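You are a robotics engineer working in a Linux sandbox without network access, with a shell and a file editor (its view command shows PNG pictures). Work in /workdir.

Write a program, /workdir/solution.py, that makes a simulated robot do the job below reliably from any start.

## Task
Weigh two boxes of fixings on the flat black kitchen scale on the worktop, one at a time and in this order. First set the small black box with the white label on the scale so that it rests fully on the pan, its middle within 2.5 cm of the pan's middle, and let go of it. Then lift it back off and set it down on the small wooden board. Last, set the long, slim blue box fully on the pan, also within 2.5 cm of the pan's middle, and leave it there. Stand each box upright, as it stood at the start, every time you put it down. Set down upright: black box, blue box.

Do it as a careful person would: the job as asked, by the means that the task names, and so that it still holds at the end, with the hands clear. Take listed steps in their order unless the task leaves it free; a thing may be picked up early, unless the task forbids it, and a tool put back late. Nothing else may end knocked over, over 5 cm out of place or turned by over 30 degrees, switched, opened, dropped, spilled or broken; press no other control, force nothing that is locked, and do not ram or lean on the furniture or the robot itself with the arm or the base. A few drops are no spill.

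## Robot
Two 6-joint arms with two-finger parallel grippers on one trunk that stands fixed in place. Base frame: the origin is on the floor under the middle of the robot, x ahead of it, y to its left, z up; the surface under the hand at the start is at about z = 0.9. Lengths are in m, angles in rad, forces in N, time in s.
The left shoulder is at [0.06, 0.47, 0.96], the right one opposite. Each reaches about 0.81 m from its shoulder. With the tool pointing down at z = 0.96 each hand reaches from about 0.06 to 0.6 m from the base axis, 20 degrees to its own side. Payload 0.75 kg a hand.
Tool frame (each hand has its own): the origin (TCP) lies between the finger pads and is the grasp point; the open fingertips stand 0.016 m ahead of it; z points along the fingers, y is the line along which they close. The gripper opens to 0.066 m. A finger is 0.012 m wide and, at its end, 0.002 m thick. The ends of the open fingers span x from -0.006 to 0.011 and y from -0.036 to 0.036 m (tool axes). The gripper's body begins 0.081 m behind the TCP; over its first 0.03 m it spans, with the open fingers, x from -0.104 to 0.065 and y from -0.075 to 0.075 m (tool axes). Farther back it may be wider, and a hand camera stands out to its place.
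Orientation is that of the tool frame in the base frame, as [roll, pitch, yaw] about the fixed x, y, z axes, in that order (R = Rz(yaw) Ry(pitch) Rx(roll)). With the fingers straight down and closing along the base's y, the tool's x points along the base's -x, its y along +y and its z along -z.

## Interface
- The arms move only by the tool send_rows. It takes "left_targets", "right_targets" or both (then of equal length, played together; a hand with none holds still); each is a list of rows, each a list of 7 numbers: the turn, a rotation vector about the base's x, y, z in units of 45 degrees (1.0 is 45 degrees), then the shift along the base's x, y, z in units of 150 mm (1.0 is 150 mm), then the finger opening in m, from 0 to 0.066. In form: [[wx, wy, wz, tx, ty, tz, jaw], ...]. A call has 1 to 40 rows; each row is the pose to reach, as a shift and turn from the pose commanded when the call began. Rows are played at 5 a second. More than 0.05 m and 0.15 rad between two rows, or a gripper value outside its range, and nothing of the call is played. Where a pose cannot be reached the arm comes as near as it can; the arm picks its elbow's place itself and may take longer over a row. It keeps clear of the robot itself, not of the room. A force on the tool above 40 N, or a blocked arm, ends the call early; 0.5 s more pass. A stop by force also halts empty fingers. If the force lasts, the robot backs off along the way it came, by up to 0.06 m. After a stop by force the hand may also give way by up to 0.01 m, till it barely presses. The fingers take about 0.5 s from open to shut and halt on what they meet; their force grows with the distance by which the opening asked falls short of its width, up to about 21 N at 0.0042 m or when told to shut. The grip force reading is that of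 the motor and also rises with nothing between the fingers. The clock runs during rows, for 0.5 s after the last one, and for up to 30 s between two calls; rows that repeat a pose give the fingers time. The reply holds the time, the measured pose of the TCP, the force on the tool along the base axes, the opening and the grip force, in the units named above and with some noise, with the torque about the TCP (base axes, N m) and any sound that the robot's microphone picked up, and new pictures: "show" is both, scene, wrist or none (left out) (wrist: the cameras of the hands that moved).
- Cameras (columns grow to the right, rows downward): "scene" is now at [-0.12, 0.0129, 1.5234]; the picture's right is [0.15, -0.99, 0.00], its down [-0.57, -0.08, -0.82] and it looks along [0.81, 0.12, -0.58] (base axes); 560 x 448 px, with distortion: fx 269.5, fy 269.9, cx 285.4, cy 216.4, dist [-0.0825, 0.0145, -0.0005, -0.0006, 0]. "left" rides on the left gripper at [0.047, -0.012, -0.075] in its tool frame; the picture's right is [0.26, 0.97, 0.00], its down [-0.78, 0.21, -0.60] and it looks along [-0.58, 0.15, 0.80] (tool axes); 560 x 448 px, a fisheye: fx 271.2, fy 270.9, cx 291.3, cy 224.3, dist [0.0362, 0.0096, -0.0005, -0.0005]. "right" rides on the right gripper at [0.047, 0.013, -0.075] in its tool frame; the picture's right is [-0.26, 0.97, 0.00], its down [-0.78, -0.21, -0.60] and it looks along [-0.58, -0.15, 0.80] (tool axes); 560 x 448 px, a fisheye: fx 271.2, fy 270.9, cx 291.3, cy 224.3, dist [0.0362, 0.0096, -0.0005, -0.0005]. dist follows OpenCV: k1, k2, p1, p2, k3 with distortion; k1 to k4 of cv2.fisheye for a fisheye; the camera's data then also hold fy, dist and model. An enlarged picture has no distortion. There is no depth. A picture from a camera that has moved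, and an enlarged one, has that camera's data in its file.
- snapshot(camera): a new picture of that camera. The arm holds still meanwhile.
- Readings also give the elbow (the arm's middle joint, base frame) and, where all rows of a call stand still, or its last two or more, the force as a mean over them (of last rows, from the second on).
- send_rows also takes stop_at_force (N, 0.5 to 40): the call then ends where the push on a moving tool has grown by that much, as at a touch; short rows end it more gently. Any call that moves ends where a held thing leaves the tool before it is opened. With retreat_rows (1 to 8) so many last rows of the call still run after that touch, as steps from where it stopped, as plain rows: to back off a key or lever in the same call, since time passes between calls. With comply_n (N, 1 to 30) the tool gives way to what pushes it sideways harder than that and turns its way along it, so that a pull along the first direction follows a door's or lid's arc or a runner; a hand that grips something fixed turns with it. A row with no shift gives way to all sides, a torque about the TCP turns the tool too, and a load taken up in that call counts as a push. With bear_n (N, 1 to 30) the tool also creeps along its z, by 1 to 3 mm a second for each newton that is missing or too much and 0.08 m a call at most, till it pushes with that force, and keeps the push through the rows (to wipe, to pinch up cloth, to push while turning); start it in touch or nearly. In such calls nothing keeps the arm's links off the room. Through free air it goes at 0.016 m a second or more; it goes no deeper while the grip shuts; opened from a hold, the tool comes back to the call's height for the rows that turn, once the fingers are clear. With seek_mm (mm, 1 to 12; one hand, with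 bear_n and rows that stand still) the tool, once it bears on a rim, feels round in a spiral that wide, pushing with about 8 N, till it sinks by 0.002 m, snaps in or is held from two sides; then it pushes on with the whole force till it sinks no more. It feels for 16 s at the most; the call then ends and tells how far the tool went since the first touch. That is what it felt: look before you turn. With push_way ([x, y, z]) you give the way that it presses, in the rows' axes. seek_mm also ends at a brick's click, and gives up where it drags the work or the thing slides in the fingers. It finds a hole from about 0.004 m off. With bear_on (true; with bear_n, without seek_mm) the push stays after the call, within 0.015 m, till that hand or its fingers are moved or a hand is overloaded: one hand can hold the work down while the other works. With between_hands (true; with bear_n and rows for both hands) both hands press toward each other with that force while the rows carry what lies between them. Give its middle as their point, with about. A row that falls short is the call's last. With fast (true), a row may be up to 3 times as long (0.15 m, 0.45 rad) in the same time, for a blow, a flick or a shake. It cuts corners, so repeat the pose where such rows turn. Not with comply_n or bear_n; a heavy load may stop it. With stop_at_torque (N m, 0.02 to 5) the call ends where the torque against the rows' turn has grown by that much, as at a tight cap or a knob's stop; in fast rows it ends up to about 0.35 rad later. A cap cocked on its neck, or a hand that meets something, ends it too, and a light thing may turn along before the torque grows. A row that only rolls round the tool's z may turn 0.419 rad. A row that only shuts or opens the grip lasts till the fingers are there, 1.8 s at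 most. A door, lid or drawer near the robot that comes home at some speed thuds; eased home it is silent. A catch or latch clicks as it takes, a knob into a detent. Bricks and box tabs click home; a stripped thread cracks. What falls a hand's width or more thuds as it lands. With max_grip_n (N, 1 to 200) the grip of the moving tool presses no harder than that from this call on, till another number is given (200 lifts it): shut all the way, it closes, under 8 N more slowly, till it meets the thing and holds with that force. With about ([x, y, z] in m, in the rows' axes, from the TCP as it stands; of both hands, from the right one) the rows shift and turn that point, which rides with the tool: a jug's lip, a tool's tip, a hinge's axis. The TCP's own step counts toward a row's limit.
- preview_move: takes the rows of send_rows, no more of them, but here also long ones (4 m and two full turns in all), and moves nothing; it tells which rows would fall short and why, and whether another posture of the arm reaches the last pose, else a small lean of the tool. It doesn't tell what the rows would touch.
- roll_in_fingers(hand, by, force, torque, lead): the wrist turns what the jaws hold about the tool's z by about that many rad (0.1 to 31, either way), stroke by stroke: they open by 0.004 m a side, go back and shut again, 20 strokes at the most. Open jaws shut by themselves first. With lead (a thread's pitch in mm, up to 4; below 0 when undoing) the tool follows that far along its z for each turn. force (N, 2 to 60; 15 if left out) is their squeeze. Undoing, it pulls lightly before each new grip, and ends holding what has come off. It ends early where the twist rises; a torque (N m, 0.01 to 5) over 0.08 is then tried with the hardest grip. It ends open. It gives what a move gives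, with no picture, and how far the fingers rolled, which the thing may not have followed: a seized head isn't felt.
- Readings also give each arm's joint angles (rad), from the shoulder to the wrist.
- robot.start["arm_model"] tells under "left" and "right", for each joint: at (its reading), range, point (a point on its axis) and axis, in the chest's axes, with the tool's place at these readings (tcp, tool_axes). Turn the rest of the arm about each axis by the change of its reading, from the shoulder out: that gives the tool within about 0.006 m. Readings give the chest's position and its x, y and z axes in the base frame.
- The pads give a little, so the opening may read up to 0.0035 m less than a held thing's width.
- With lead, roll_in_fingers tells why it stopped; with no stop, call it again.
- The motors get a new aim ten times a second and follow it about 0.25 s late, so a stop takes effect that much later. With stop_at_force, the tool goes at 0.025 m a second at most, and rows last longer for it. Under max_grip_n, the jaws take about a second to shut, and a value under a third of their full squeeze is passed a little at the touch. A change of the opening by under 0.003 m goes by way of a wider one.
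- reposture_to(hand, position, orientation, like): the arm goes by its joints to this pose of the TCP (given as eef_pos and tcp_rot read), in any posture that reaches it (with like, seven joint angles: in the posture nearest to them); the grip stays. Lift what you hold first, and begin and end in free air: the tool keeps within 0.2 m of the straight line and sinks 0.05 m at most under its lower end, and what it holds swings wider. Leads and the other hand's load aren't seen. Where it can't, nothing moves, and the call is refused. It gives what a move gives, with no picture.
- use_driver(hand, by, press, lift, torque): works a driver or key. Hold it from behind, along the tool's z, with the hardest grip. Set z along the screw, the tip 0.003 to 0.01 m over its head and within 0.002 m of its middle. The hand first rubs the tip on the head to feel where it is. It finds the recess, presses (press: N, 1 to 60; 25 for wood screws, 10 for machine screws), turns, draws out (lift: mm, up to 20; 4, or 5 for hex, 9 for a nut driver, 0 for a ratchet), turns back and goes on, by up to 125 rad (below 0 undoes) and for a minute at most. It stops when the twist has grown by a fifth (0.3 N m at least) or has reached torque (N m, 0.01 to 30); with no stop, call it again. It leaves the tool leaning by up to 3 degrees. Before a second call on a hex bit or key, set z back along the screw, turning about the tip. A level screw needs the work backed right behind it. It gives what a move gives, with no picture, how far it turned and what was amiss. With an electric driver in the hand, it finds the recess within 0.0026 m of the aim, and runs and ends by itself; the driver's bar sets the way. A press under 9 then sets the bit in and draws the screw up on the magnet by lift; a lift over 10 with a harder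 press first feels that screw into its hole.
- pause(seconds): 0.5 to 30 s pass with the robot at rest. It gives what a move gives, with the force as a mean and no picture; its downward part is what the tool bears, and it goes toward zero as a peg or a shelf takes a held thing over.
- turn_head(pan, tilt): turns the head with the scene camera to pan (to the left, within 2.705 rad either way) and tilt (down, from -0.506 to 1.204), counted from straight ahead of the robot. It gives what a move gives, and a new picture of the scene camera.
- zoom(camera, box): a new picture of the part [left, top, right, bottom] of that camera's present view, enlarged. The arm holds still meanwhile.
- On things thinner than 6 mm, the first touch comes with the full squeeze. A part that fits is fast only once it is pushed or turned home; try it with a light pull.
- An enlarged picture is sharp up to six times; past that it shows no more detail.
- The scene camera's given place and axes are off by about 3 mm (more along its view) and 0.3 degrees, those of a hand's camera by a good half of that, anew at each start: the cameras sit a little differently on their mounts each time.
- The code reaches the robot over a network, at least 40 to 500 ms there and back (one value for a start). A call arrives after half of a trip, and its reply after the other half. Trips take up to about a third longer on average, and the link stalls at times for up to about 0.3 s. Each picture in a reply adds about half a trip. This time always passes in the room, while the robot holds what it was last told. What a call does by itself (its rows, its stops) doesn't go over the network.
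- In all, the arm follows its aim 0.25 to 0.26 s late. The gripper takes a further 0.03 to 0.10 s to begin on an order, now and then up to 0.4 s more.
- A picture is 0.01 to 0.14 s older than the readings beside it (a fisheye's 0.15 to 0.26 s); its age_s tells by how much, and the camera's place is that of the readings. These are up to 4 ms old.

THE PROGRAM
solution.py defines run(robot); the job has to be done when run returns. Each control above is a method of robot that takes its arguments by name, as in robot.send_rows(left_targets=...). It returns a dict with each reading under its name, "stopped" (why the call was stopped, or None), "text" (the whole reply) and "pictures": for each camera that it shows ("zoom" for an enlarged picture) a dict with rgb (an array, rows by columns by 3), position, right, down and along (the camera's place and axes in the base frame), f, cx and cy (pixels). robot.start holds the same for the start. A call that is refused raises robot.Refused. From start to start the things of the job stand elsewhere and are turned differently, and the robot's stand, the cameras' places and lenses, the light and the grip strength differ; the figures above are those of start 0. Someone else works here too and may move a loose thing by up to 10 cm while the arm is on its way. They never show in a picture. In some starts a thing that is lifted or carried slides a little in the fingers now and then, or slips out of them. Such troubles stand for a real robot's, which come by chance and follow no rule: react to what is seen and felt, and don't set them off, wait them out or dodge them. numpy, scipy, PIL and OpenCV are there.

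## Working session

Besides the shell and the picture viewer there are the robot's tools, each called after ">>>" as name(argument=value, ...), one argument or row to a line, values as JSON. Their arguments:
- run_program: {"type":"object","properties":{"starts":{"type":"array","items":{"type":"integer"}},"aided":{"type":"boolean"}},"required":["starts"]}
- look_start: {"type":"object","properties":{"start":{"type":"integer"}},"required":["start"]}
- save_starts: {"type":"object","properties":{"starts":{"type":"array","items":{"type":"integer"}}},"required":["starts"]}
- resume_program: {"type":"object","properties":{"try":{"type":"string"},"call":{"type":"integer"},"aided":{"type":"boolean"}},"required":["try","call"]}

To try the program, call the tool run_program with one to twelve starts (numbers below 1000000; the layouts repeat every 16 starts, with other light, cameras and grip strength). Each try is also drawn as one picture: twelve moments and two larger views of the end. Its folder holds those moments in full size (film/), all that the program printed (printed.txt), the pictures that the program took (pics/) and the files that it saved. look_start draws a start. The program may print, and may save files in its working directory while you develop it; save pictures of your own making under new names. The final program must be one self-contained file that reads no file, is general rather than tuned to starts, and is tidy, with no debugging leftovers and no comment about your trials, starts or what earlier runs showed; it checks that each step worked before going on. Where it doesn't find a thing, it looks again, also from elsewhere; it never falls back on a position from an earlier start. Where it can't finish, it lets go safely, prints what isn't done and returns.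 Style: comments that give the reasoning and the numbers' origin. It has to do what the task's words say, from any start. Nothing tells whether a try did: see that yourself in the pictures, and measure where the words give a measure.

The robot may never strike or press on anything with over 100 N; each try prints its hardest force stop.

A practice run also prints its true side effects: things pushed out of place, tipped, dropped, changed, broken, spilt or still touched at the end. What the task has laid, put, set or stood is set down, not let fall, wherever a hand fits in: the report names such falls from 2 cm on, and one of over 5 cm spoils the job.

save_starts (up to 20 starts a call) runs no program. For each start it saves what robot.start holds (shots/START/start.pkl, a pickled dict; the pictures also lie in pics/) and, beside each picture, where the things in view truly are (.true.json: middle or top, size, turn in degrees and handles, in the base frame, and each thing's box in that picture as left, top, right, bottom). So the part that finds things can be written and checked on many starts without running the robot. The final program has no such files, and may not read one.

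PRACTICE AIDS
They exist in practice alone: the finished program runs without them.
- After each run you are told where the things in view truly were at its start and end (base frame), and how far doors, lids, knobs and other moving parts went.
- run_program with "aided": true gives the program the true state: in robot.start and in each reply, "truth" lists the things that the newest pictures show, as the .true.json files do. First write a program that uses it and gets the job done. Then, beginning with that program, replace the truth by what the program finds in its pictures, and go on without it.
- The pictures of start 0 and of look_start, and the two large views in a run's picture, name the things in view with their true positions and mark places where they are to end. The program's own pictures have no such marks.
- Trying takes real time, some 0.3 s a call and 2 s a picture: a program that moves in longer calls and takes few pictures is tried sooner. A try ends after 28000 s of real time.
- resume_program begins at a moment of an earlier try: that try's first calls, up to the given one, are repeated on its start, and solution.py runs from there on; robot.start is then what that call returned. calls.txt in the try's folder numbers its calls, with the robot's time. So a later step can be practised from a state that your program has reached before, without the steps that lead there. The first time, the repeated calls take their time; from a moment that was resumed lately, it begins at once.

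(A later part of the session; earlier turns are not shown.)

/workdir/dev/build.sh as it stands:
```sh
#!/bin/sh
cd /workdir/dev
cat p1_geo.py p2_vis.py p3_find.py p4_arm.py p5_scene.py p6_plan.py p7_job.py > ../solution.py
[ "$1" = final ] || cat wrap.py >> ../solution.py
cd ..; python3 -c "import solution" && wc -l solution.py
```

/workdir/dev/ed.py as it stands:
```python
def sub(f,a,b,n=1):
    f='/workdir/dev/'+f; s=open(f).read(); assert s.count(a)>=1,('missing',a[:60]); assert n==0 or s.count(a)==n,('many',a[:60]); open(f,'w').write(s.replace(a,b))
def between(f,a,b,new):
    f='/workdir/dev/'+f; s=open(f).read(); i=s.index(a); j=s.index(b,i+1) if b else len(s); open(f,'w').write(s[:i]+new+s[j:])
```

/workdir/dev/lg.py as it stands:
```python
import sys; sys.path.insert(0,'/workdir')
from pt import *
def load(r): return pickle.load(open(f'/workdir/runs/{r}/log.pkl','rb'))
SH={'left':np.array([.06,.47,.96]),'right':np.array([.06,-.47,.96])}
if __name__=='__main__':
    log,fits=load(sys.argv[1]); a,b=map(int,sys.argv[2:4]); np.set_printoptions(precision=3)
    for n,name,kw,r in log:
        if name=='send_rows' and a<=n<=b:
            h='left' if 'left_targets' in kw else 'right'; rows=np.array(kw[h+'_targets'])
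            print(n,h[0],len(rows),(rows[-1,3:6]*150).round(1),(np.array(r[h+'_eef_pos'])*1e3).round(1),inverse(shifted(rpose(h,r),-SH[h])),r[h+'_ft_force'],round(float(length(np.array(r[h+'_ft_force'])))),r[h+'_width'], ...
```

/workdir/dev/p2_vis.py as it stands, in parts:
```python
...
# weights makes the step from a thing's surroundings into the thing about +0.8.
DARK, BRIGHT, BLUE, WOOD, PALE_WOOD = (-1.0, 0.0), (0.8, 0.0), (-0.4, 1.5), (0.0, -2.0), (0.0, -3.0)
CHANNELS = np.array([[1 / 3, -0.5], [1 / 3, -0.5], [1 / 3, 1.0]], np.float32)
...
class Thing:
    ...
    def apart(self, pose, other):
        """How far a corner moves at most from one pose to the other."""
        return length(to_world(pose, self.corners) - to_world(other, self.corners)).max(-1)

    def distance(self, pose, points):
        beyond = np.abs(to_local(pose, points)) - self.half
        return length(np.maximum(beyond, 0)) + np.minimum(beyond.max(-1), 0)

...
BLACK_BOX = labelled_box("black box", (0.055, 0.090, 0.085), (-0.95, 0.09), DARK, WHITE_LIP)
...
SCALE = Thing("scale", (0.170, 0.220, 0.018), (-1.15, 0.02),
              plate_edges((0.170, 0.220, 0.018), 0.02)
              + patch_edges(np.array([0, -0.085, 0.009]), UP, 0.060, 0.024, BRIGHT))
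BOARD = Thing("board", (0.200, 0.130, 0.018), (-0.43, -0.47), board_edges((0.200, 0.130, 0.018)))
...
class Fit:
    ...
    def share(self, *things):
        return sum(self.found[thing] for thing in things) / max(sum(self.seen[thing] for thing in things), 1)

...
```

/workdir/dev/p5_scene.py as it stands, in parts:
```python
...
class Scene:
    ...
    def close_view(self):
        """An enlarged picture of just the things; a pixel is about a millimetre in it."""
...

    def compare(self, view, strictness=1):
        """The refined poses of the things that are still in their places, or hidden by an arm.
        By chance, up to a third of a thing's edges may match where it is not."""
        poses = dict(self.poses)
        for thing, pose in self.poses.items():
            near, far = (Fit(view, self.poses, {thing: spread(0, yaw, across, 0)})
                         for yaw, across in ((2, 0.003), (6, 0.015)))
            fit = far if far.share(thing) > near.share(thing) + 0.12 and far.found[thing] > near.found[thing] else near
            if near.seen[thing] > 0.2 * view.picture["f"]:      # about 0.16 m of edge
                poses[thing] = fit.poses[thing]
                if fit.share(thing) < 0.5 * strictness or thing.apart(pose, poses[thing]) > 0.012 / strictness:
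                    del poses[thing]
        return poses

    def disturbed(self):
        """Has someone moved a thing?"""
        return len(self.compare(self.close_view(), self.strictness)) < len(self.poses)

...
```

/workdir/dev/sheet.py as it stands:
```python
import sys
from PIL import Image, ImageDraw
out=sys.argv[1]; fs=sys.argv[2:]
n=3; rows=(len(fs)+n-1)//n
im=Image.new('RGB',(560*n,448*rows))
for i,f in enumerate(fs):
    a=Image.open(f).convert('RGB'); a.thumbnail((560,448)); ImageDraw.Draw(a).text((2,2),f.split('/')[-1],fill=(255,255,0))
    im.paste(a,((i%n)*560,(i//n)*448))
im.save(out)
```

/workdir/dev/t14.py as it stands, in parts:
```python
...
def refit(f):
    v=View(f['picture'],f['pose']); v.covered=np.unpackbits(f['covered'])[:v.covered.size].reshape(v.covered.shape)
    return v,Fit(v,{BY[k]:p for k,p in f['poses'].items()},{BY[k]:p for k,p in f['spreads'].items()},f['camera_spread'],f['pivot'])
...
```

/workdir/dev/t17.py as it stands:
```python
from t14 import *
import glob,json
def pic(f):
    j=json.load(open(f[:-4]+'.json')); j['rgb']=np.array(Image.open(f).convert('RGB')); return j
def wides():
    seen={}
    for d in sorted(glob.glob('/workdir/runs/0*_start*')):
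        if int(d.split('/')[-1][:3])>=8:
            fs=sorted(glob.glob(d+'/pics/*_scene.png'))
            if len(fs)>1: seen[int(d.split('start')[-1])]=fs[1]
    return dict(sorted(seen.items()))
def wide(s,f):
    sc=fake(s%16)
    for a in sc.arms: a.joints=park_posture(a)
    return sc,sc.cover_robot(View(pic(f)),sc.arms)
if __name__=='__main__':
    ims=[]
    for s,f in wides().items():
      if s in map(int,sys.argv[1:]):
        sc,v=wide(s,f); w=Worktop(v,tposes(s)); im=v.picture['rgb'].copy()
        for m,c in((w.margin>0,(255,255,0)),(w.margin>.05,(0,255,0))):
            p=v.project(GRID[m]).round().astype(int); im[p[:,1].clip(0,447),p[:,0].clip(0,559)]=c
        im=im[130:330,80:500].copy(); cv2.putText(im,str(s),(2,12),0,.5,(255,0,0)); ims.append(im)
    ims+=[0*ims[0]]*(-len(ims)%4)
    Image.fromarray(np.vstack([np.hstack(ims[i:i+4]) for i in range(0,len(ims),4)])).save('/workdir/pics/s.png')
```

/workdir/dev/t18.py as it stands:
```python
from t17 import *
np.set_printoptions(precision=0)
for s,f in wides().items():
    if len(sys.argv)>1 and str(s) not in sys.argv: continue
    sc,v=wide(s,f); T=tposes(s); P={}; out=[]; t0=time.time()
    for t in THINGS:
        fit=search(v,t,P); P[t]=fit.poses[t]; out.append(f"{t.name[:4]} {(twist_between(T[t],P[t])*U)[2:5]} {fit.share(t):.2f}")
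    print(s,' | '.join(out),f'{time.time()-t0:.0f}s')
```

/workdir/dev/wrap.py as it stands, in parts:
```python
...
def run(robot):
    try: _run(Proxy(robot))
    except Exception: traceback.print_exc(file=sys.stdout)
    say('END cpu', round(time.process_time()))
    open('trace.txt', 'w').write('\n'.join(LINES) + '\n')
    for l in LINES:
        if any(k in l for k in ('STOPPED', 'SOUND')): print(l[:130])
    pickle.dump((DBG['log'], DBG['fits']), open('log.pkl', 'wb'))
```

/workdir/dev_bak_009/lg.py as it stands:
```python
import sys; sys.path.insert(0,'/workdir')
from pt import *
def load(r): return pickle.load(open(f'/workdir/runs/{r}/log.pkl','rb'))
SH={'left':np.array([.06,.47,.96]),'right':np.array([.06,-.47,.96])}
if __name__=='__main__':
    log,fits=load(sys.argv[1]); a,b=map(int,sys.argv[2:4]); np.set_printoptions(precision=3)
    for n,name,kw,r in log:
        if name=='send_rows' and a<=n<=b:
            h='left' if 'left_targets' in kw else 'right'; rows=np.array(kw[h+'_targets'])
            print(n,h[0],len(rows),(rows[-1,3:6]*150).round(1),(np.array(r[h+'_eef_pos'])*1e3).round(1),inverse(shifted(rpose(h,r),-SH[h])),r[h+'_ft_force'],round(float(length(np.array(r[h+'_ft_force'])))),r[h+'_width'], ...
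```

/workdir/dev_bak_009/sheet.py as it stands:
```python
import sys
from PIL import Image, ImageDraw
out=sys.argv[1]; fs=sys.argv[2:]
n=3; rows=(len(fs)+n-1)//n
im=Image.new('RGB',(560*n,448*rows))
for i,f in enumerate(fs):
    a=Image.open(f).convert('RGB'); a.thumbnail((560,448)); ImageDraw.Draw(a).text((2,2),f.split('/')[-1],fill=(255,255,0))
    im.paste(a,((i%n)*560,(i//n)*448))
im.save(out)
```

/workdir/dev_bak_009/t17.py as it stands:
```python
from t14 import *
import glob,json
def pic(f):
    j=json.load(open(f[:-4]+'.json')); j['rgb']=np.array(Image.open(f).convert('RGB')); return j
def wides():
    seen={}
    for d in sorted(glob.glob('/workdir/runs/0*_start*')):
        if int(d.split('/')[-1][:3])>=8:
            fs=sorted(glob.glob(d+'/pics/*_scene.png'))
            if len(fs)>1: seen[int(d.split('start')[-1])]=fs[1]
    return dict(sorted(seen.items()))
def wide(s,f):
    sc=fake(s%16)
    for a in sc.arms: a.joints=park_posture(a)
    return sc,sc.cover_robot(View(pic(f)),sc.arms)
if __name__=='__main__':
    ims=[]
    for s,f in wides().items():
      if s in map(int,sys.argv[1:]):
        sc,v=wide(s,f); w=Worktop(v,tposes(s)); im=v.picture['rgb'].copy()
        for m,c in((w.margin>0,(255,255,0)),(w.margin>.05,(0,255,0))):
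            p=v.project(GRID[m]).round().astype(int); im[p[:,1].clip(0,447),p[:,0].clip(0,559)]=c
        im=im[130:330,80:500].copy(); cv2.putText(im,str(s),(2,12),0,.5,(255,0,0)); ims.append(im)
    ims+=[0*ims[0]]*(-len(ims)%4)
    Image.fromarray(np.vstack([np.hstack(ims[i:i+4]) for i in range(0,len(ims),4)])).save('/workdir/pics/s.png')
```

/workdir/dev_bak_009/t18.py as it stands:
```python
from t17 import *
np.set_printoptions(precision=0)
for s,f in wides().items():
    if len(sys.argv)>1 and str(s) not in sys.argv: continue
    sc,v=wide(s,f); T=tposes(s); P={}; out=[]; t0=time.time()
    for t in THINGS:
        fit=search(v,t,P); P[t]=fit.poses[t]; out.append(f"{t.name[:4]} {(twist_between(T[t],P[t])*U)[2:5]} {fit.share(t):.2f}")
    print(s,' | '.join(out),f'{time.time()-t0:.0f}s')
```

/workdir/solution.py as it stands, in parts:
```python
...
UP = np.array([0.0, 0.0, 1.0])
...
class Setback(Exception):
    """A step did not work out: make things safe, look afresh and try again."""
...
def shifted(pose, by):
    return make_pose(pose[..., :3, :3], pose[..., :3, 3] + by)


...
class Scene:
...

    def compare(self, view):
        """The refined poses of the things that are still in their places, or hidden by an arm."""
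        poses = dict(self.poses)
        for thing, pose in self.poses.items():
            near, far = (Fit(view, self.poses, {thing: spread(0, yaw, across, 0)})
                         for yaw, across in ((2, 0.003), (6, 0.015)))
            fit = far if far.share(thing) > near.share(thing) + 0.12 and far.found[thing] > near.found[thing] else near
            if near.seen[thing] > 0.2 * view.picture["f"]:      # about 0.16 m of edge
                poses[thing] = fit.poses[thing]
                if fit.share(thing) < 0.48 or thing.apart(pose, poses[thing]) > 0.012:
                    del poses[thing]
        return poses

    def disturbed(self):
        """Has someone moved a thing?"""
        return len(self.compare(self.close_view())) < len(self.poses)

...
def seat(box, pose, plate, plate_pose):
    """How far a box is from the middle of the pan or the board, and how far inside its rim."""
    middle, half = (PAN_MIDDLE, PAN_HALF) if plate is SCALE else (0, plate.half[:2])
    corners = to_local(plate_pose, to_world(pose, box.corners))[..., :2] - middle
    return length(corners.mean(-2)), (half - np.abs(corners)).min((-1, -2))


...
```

```bash
cd /workdir/dev; R=../runs/013_start; python3 sheet.py ../pics/s.png ${R}67/o_212_compare.jpg ${R}29/o_067_locate.jpg ${R}70/o_243_locate.jpg; timeout 500 python3 t18.py 2 3 6 9 10 13 28 29 33 49 52 53 57 67 70
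```

```text
2 blue [-1.  5.  3.] 0.87 | scal [-0.  4.  1.] 0.99 | boar [0. 8. 3.] 0.88 | blac [-0.  4.  2.] 0.92 16s
3 blue [177.   2.   3.] 0.94 | scal [0. 2. 5.] 1.00 | boar [-1. -0.  5.] 0.90 | blac [0. 2. 4.] 0.88 14s
6 blue [-175.   -8.    1.] 0.87 | scal [ 0. -8.  5.] 1.00 | boar [  0. -13.  -1.] 0.88 | blac [ 1. -7.  3.] 0.93 19s
9 blue [ 1. -3.  4.] 1.00 | scal [ 0. -5.  6.] 0.99 | boar [-0. -4.  3.] 0.96 | blac [-0. -3.  4.] 0.97 12s
10 blue [-2.  2. -5.] 0.99 | scal [-0.  5. -4.] 1.00 | boar [-0.  3. -4.] 0.89 | blac [-0.  4. -3.] 0.92 13s
13 blue [ 2. -1. -1.] 0.96 | scal [ 0.  1. -2.] 0.96 | boar [ 1. -0. -2.] 1.00 | blac [ 0. -0. -2.] 0.88 13s
28 blue [178.  -0.   1.] 0.89 | scal [-0. -4.  4.] 0.98 | boar [-178.   -3.   -1.] 0.92 | blac [-0. -2.  2.] 0.97 14s
29 blue [-174.   -6.   -2.] 0.95 | scal [ 0. -6. -2.] 1.00 | boar [  0. -10.  -4.] 0.99 | blac [ 1. -6. -2.] 0.91 15s
33 blue [179.   2.  -1.] 1.00 | scal [ 0.  3. -2.] 0.95 | boar [ 0.  3. -2.] 0.98 | blac [ 0.  2. -1.] 0.98 14s
49 blue [ 1. -0.  8.] 1.00 | scal [0. 1. 8.] 1.00 | boar [-0.  0.  9.] 0.95 | blac [0. 0. 8.] 0.98 13s
52 blue [177.  -6.  -4.] 1.00 | scal [-0. -7. -3.] 0.98 | boar [-0. -7. -3.] 0.99 | blac [-1. -6. -4.] 0.94 14s
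53 blue [-2.  5. -1.] 0.94 | scal [ 0.  5. -2.] 0.95 | boar [0. 9. 1.] 0.98 | blac [-0.  5. -2.] 0.98 12s
57 blue [2. 2. 1.] 1.00 | scal [-0. -2.  2.] 1.00 | boar [-1.  1. -0.] 0.95 | blac [-0.  0.  1.] 0.97 11s
67 blue [178.   3.  -2.] 0.95 | scal [-0.  2. -2.] 0.94 | boar [-0.  2. -3.] 0.88 | blac [-0.  3. -2.] 0.94 12s
70 blue [ 2. -2.  2.] 0.92 | scal [-0. -5.  2.] 1.00 | boar [-0. -3.  2.] 0.94 | blac [-0. -3.  2.] 0.97 15s
```

View /workdir/pics/s.png

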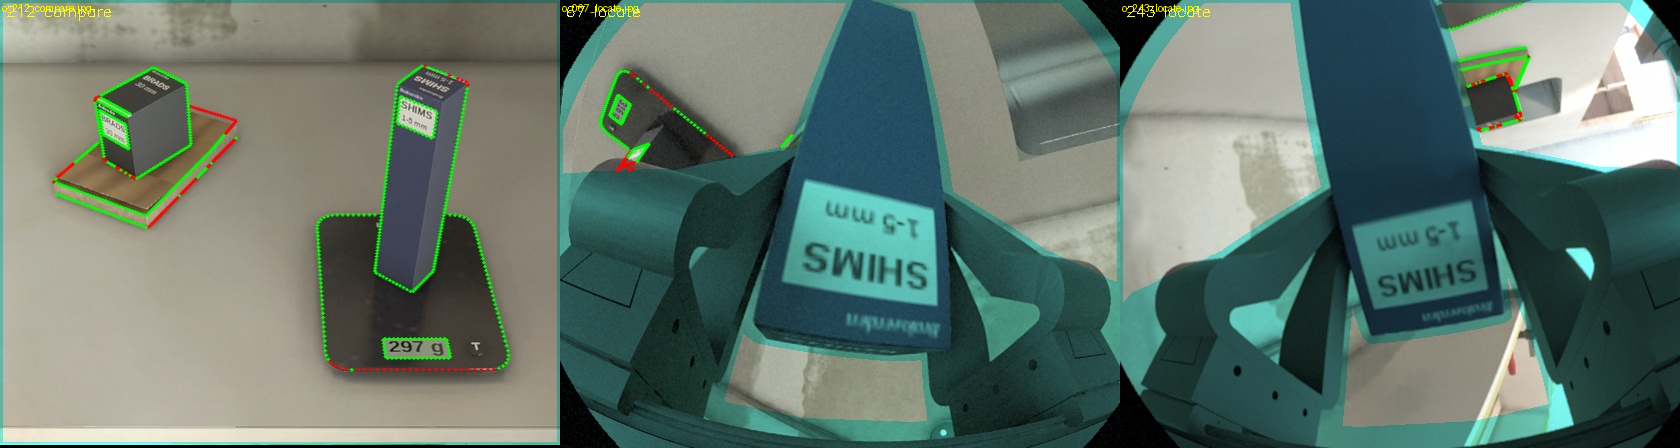

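```bash
cd /workdir/dev; cat > t26.py <<'E'
from t14 import *
import glob
F=[]
for d in sorted(glob.glob('/workdir/runs/013_start*')+glob.glob('/workdir/runs/009_start[0-8]')):
    fs=[f for f in load(d.split('/')[-1])[1] if f['who']=='compare' and 'board' in f['spreads'] and f['spreads']['board'][3,3]<.01 and not (d.endswith('009_start0') and f['n']>100)]
    F+=fs[::len(fs)//7+1]+fs[-1:]
w=(BOARD.edges['contrast']==WOOD).all(1)
for c,p in (((0,-2),(0,-3)),((-.5,-2),(0,-3)),((-.5,-3),(0,-4)),((-1,-2.5),(0,-4)),((-.3,-3),(.3,-4))):
    BOARD.edges['contrast'][w]=c; BOARD.edges['contrast'][~w]=p; S=[]
    for f in F:
        v,fit=refit(f)
        if fit.seen[BOARD]>130: S.append(fit.share(BOARD))
    print(c,p,len(S),np.sort(S)[:8],np.mean(S).round(3),flush=True)
E
python3 t26.py
```

```text
(0, -2) (0, -3) 129 [0.58 0.67 0.69 0.7  0.73 0.73 0.74 0.75] 0.912
(-0.5, -2) (0, -3) 129 [0.58 0.67 0.69 0.7  0.73 0.73 0.74 0.74] 0.89
(-0.5, -3) (0, -4) 129 [0.66 0.68 0.69 0.7  0.72 0.73 0.75 0.75] 0.901
(-1, -2.5) (0, -4) 129 [0.65 0.68 0.69 0.7  0.7  0.71 0.72 0.73] 0.886
(-0.3, -3) (0.3, -4) 129 [0.68 0.68 0.69 0.69 0.7  0.73 0.74 0.76] 0.913
```

```bash
cd /workdir/dev; python3 - <<'E'
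from ed import *
sub('p2_vis.py','(0.0, -2.0), (0.0, -3.0)','(-0.2, -2.8), (0.2, -3.5)')
sub('p5_scene.py','def compare(self, view, strictness=1):','def compare(self, view):')
sub('p5_scene.py','''                if fit.share(thing) < 0.5 * strictness or thing.apart(pose, poses[thing]) > 0.012 / strictness:''','''                if (fit.share(thing) < 0.5 * self.strictness
                        or thing.apart(pose, poses[thing]) > 0.012 / self.strictness):''')
sub('p5_scene.py','self.compare(self.close_view(), self.strictness)','self.compare(self.close_view())')
E
cat > hook_lean.py <<'E'

# test: the first carry of the black box ends over the scale's rim, and it is let go there
_nm = next_move; _sd = set_down; ONCE = [0]
def next_move(scene, box, plate):
    m = _nm(scene, box, plate)
    if m.box is BLACK_BOX and not ONCE[0] and seat(box, m.end, SCALE, scene.poses[SCALE])[1] > 0:
        ONCE[0] = 1
        for s in np.linspace(0, 1, 200):
            end = shifted(m.end, s * (m.start - m.end)[:3, 3] * [1, 1, 0])
            if SCALE.distance(scene.poses[SCALE], end[None, :3, 3] * [1, 1, 0] + .909 * UP)[0] > .005: break
        m = m._replace(end=end)
    return m
def set_down(scene, arm, end):
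    _sd(scene, arm, end)
    if ONCE[0] == 1:
        ONCE[0] = 2; scene.set_down.clear(); raise Setback('TEST lean')
_mm = make_move
def make_move(scene, box, plate):
    if plate is BOARD: raise SystemError('test over')
    _mm(scene, box, plate)
E
./build.sh; cat hook_lean.py >> ../solution.py; sed -i 's/except Exception: traceback.print_exc(file=sys.stdout)/except SystemError: pass\n    except Exception: traceback.print_exc(file=sys.stdout)/' ../solution.py wrap.py
```

```text
1592 solution.py
```

>>> run_program(
  starts=[2,9,11,33],
  aided=true,
)

```text
start 2: the program ran to its end; ended at 294 s after 59 calls; force stops 0; side effects: brad box tipped; picture: runs/014_start2/film.png
truly, at the start (base frame, m): brad box middle [0.406, 0.009, 0.942], turned -90.0 degrees; kitchen scale pan top [0.498, -0.127, 0.918], turned -90.0 degrees; veneered panel middle [0.603, 0.141, 0.909], turned 42.0 degrees; shim box middle [0.383, 0.24, 1.01], turned -134.0 degrees; kitchen scale tare button middle [0.394, -0.182, 0.919], slid to -0.0 (shut 0.0, open 0.002); kitchen scale middle [0.48, -0.127, 0.909], turned -90.0 degrees; dishwasher start button middle [0.343, -0.208, 0.78], slid to -0.0 (shut 0.0, open 0.004)
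truly, at the end (base frame, m): brad box middle [0.433, 0.032, 0.927], turned 93.0 degrees; kitchen scale pan top [0.498, -0.127, 0.918], turned -90.0 degrees; veneered panel middle [0.603, 0.141, 0.909], turned 42.0 degrees; shim box middle [0.383, 0.24, 1.01], turned -134.0 degrees; kitchen scale tare button middle [0.394, -0.182, 0.919], slid to -0.0 (shut 0.0, open 0.002); kitchen scale middle [0.48, -0.127, 0.909], turned -90.0 degrees; screw clamp middle [0.649, 0.288, 1.471], turned -90.0 degrees; dishwasher start button middle [0.343, -0.208, 0.78], slid to -0.0 (shut 0.0, open 0.004)
truly, parts that move: kitchen scale tare button slides from 0 (shut) to 2 (open) mm: -0 at the start, -0 to -0 on the way, -0 at the end; dishwasher start button slides from 0 (shut) to 4 (open) mm: -0 at the start, -0 to -0 on the way, -0 at the end
Starting afresh: TEST lean.
Starting afresh: no way is found to bring the black box to the scale.
Starting afresh: no way is found to bring the black box to the scale.
Starting afresh: no way is found to bring the black box to the scale.
Starting afresh: no way is found to bring the black box to the scale.
Starting afresh: no way is found to bring the black box to the scale.
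Starting afresh: no way is found to bring the black box to the scale.
Not done: the black box is not set on the scale.
Not done: the black box is not set on the board.
Not done: the blue box is not set on the scale.

start 9: the program ran to its end; ended at 296 s after 61 calls; force stops 0; side effects: brad box tipped; picture: runs/014_start9/film.png
truly, at the start (base frame, m): brad box middle [0.336, -0.015, 0.942], turned -90.0 degrees; kitchen scale pan top [0.448, -0.246, 0.918], turned -90.0 degrees; veneered panel middle [0.614, 0.018, 0.909], turned -127.0 degrees; shim box middle [0.381, 0.165, 1.01], turned -81.0 degrees; kitchen scale tare button middle [0.344, -0.301, 0.919], slid to -0.0 (shut 0.0, open 0.002); kitchen scale middle [0.43, -0.246, 0.909], turned -90.0 degrees; dishwasher start button middle [0.293, -0.108, 0.78], slid to -0.0 (shut 0.0, open 0.004)
truly, at the end (base frame, m): brad box middle [0.401, -0.086, 0.927], turned -88.0 degrees; kitchen scale pan top [0.448, -0.246, 0.918], turned -90.0 degrees; veneered panel middle [0.614, 0.018, 0.909], turned -127.0 degrees; shim box middle [0.381, 0.165, 1.01], turned -81.0 degrees; kitchen scale tare button middle [0.344, -0.301, 0.919], slid to -0.0 (shut 0.0, open 0.002); kitchen scale middle [0.43, -0.246, 0.909], turned -90.0 degrees; screw clamp middle [0.599, 0.388, 1.471], turned -90.0 degrees; clamp pad middle [0.628, 0.388, 1.455], slid to 0.0001 (shut -0.012, open 0.008); clamp arm middle [0.591, 0.388, 1.499], slid to 0.0 (shut -0.031, open 0.055)
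truly, parts that move: kitchen scale tare button slides from 0 (shut) to 2 (open) mm: -0 at the start, -0 to -0 on the way, -0 at the end; dishwasher start button slides from 0 (shut) to 4 (open) mm: -0 at the start, -0 to -0 on the way, -0 at the end; clamp pad slides from -12 (shut) to 8 (open) mm: 0.1 at the start, 0.1 to 0.1 on the way, 0.1 at the end; clamp arm slides from -31 (shut) to 55 (open) mm: 0 at the start, 0 to 0 on the way, 0 at the end
Starting afresh: TEST lean.
Starting afresh: no way is found to bring the black box to the scale.
Starting afresh: no way is found to bring the black box to the scale.
Starting afresh: no way is found to bring the black box to the scale.
Starting afresh: no way is found to bring the black box to the scale.
Starting afresh: no way is found to bring the black box to the scale.
Starting afresh: no way is found to bring the black box to the scale.
Not done: the black box is not set on the scale.
Not done: the black box is not set on the board.
Not done: the blue box is not set on the scale.

start 11: the program ran to its end; ended at 301 s after 60 calls; force stops 0; side effects: brad box tipped; picture: runs/014_start11/film.png
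truly, at the start (base frame, m): brad box middle [0.374, 0.077, 0.942], turned -90.0 degrees; kitchen scale pan top [0.448, -0.071, 0.918], turned -90.0 degrees; veneered panel middle [0.658, 0.235, 0.909], turned -77.0 degrees; shim box middle [0.379, 0.181, 1.01], turned 9.0 degrees; kitchen scale tare button middle [0.344, -0.126, 0.919], slid to -0.0 (shut 0.0, open 0.002); kitchen scale middle [0.43, -0.071, 0.909], turned -90.0 degrees; dishwasher start button middle [0.293, -0.208, 0.78], slid to -0.0 (shut 0.0, open 0.004); screw clamp middle [0.599, 0.288, 1.471], turned -90.0 degrees
truly, at the end (base frame, m): brad box middle [0.398, 0.097, 0.927], turned -100.0 degrees; kitchen scale pan top [0.448, -0.071, 0.918], turned -90.0 degrees; veneered panel middle [0.658, 0.235, 0.909], turned -77.0 degrees; shim box middle [0.379, 0.181, 1.01], turned 9.0 degrees; screw clamp middle [0.599, 0.288, 1.471], turned -90.0 degrees; kitchen scale tare button middle [0.344, -0.126, 0.919], slid to -0.0 (shut 0.0, open 0.002); clamp arm middle [0.591, 0.288, 1.499], slid to 0.0 (shut -0.031, open 0.055); kitchen scale middle [0.43, -0.071, 0.909], turned -90.0 degrees; screw clamp middle [0.599, 0.642, 1.476], turned -90.0 degrees
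truly, parts that move: kitchen scale tare button slides from 0 (shut) to 2 (open) mm: -0 at the start, -0 to -0 on the way, -0 at the end; dishwasher start button slides from 0 (shut) to 4 (open) mm: -0 at the start, -0 to -0 on the way, -0 at the end; clamp pad slides from -12 (shut) to 8 (open) mm: 0.1 at the start, 0.1 to 0.1 on the way, 0.1 at the end; clamp arm slides from -31 (shut) to 55 (open) mm: 0 at the start, 0 to 0 on the way, 0 at the end
Starting afresh: TEST lean.
Starting afresh: no way is found to bring the black box to the scale.
Starting afresh: no way is found to bring the black box to the scale.
Starting afresh: no way is found to bring the black box to the scale.
Starting afresh: no way is found to bring the black box to the scale.
Starting afresh: no way is found to bring the black box to the scale.
Starting afresh: no way is found to bring the black box to the scale.
Not done: the black box is not set on the scale.
Not done: the black box is not set on the board.
Not done: the blue box is not set on the scale.

start 33: the program ran to its end; ended at 300 s after 60 calls; force stops 0; side effects: brad box tipped; picture: runs/014_start33/film.png
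truly, at the start (base frame, m): brad box middle [0.346, 0.084, 0.942], turned -90.0 degrees; kitchen scale pan top [0.491, -0.08, 0.918], turned -90.0 degrees; veneered panel middle [0.587, 0.219, 0.909], turned -179.0 degrees; shim box middle [0.369, 0.22, 1.01], turned 115.0 degrees; kitchen scale tare button middle [0.387, -0.135, 0.919], slid to -0.0 (shut 0.0, open 0.002); kitchen scale middle [0.473, -0.08, 0.909], turned -90.0 degrees; dishwasher start button middle [0.293, -0.108, 0.78], slid to -0.0 (shut 0.0, open 0.004)
truly, at the end (base frame, m): brad box middle [0.432, 0.089, 0.927], turned -102.0 degrees; kitchen scale pan top [0.491, -0.08, 0.918], turned -90.0 degrees; veneered panel middle [0.587, 0.219, 0.909], turned -179.0 degrees; shim box middle [0.369, 0.22, 1.01], turned 115.0 degrees; screw clamp middle [0.599, 0.388, 1.471], turned -90.0 degrees; kitchen scale tare button middle [0.387, -0.135, 0.919], slid to -0.0 (shut 0.0, open 0.002); clamp pad middle [0.629, 0.388, 1.455], slid to 0.0001 (shut -0.012, open 0.008); clamp arm middle [0.591, 0.388, 1.499], slid to 0.0 (shut -0.031, open 0.055); kitchen scale middle [0.473, -0.08, 0.909], turned -90.0 degrees
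truly, parts that move: kitchen scale tare button slides from 0 (shut) to 2 (open) mm: -0 at the start, -0 to -0 on the way, -0 at the end; dishwasher start button slides from 0 (shut) to 4 (open) mm: -0 at the start, -0 to -0 on the way, -0 at the end; clamp pad slides from -12 (shut) to 8 (open) mm: 0.1 at the start, 0.1 to 0.1 on the way, 0.1 at the end; clamp arm slides from -31 (shut) to 55 (open) mm: 0 at the start, 0 to 0 on the way, 0 at the end
Starting afresh: TEST lean.
Starting afresh: no way is found to bring the black box to the scale.
Starting afresh: no way is found to bring the black box to the scale.
Starting afresh: no way is found to bring the black box to the scale.
Starting afresh: no way is found to bring the black box to the scale.
Starting afresh: no way is found to bring the black box to the scale.
Starting afresh: no way is found to bring the black box to the scale.
Not done: the black box is not set on the scale.
Not done: the black box is not set on the board.
Not done: the blue box is not set on the scale.
```

```bash
cd /workdir/runs; for d in 013_start*; do echo -n "$d: "; grep -E 'HOLD| pick | lower ' $d/trace.txt | awk '/ pick /{printf " | "} / lower /{printf "v"} /HOLD/{printf "%d ", $NF-900}'; echo; done; cd ../dev; awk -F'[][ ]' '$2>=183 && $2<=206' ../runs/013_start10/trace.txt | grep -vE 'fit|route|sight' | cut -c1-170
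```

```text
013_start10:  | 33  | 29 45 55 v18  | 36 37 v0  | 30 39 v18  | 19 19 v0  | 41 44 34 33 v18 
013_start13:  | 34 40 v18  | 38 41 38 v0  | 30 44 50 v17  | 35 53 44 v19 
013_start28:  | 40 46 43 v17  | 39 35 32 v0  | 30 46 51 v18  | 37 58 56 v18 
013_start29:  | 34 41 v18  | 39 42 v1  | 29 43 53 v18  | 37 45 36 42 v19 
013_start33:  | 37 47 32 v18  | 39 39 v1  | 34 48 48 v19  | 41 41 33 32 v18 
013_start49:  | 35 45 34 v18  | 39 42 v0  | 29 48 48 v19  | 40 40 33 32 v18 
013_start52:  | 41 41 v1  | 37 44 44 v18  | 41 42 30 v18  | 40 40 50 v21 
013_start53:  | 40 49 36 v18  | 41 42 v1  | 28 50 50 v18  | 40 31 30 v18 
013_start57:  | 38 40 49 v18 
013_start67:  | 26 41 58 v-1  | 28 47 51 v18  | 35 46 v-1  | 32 44 48 v20  | 38 31 v18 
013_start70:  | 29 47 51 v19  | 35 39 v1  | 28 51 47 v1  | 30 48 v-1  | 29 43 38 v17  | 40 40 34 v18 
013_start9:  | 38 40 49 v18 
[186 342s]       TRUTH blue box (0.366, 0.212, 1.01) 121.0 0
[186 342s] pick width 0.0396 box (369.3,210.6,1010.0) yaw 120.5 tilt 0.1
[187 346s]       TRUTH blue box (0.365, 0.212, 1.029) 120.0 1
[188 346s] check_hold HOLD blue 1.00/312 apart 23 width 0.0396 box (367.7,210.7,1029.1) yaw 120.1 tilt 0.7 foot 919
[188 346s] SETBACK the blue box has slid in the fingers
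[189 346s] check_hold HOLD blue 1.00/312 apart 0 width 0.0396 box (367.7,210.8,1029.7) yaw 120.0 tilt 0.7 foot 919
[190 349s]       TRUTH blue box (0.366, 0.21, 1.024) 121.0 0
[191 351s]       TRUTH blue box (0.366, 0.213, 1.016) 121.0 1
[192 352s]       TRUTH blue box (0.366, 0.212, 1.01) 122.0 0
[193 354s]       TRUTH blue box (0.365, 0.211, 1.01) 121.0 0
[194 356s] lower box (368.3,209.2,1009.7) yaw 120.6 tilt 0.9 wanted (368.4,209.8,1010.0) yaw 120.8 tilt 0.0
[195 356s] check_hold HOLD blue 1.00/312 apart 2 width 0.0396 box (368.2,209.5,1010.2) yaw 120.5 tilt 0.4 foot 900
[202 373s] search blue box (368.8,209.3,1010.0) yaw 120.2 tilt 0.0 share 0.99/273 merit 251
[202 373s] search scale (431.9,-148.7,909.0) yaw -90.1 tilt 0.0 share 1.00/320 merit 297
[202 373s] search board (532.5,176.1,909.0) yaw 162.9 tilt 0.0 share 0.84/179 merit 100
[202 373s] search black box (533.9,173.1,960.5) yaw -6.1 tilt 0.0 share 0.92/214 merit 156
[203 373s] or_leaning no
[203 373s] or_leaning no
[203 373s] or_leaning no
[203 373s] or_leaning no
[203 373s] refresh None scal (431.4,-149.4,909.0) yaw -90.0 tilt 0.0; boar (534.1,174.2,909.0) yaw -17.9 tilt 0.0; blac (533.3,172.3,960.5) yaw -6.7 tilt 0.0; blue (368.6
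[203 373s] is_placed False black box scale [ 332.5 -296.7]
[203 373s] is_placed True black box board [ 2.  13.5]
[203 373s] is_placed False blue box scale [ 367.4 -315. ]
[203 373s] plan 2.33 left blue lean 75 az 31->-69 [368.6 209. ]->[ 449.4 -149.4]
```

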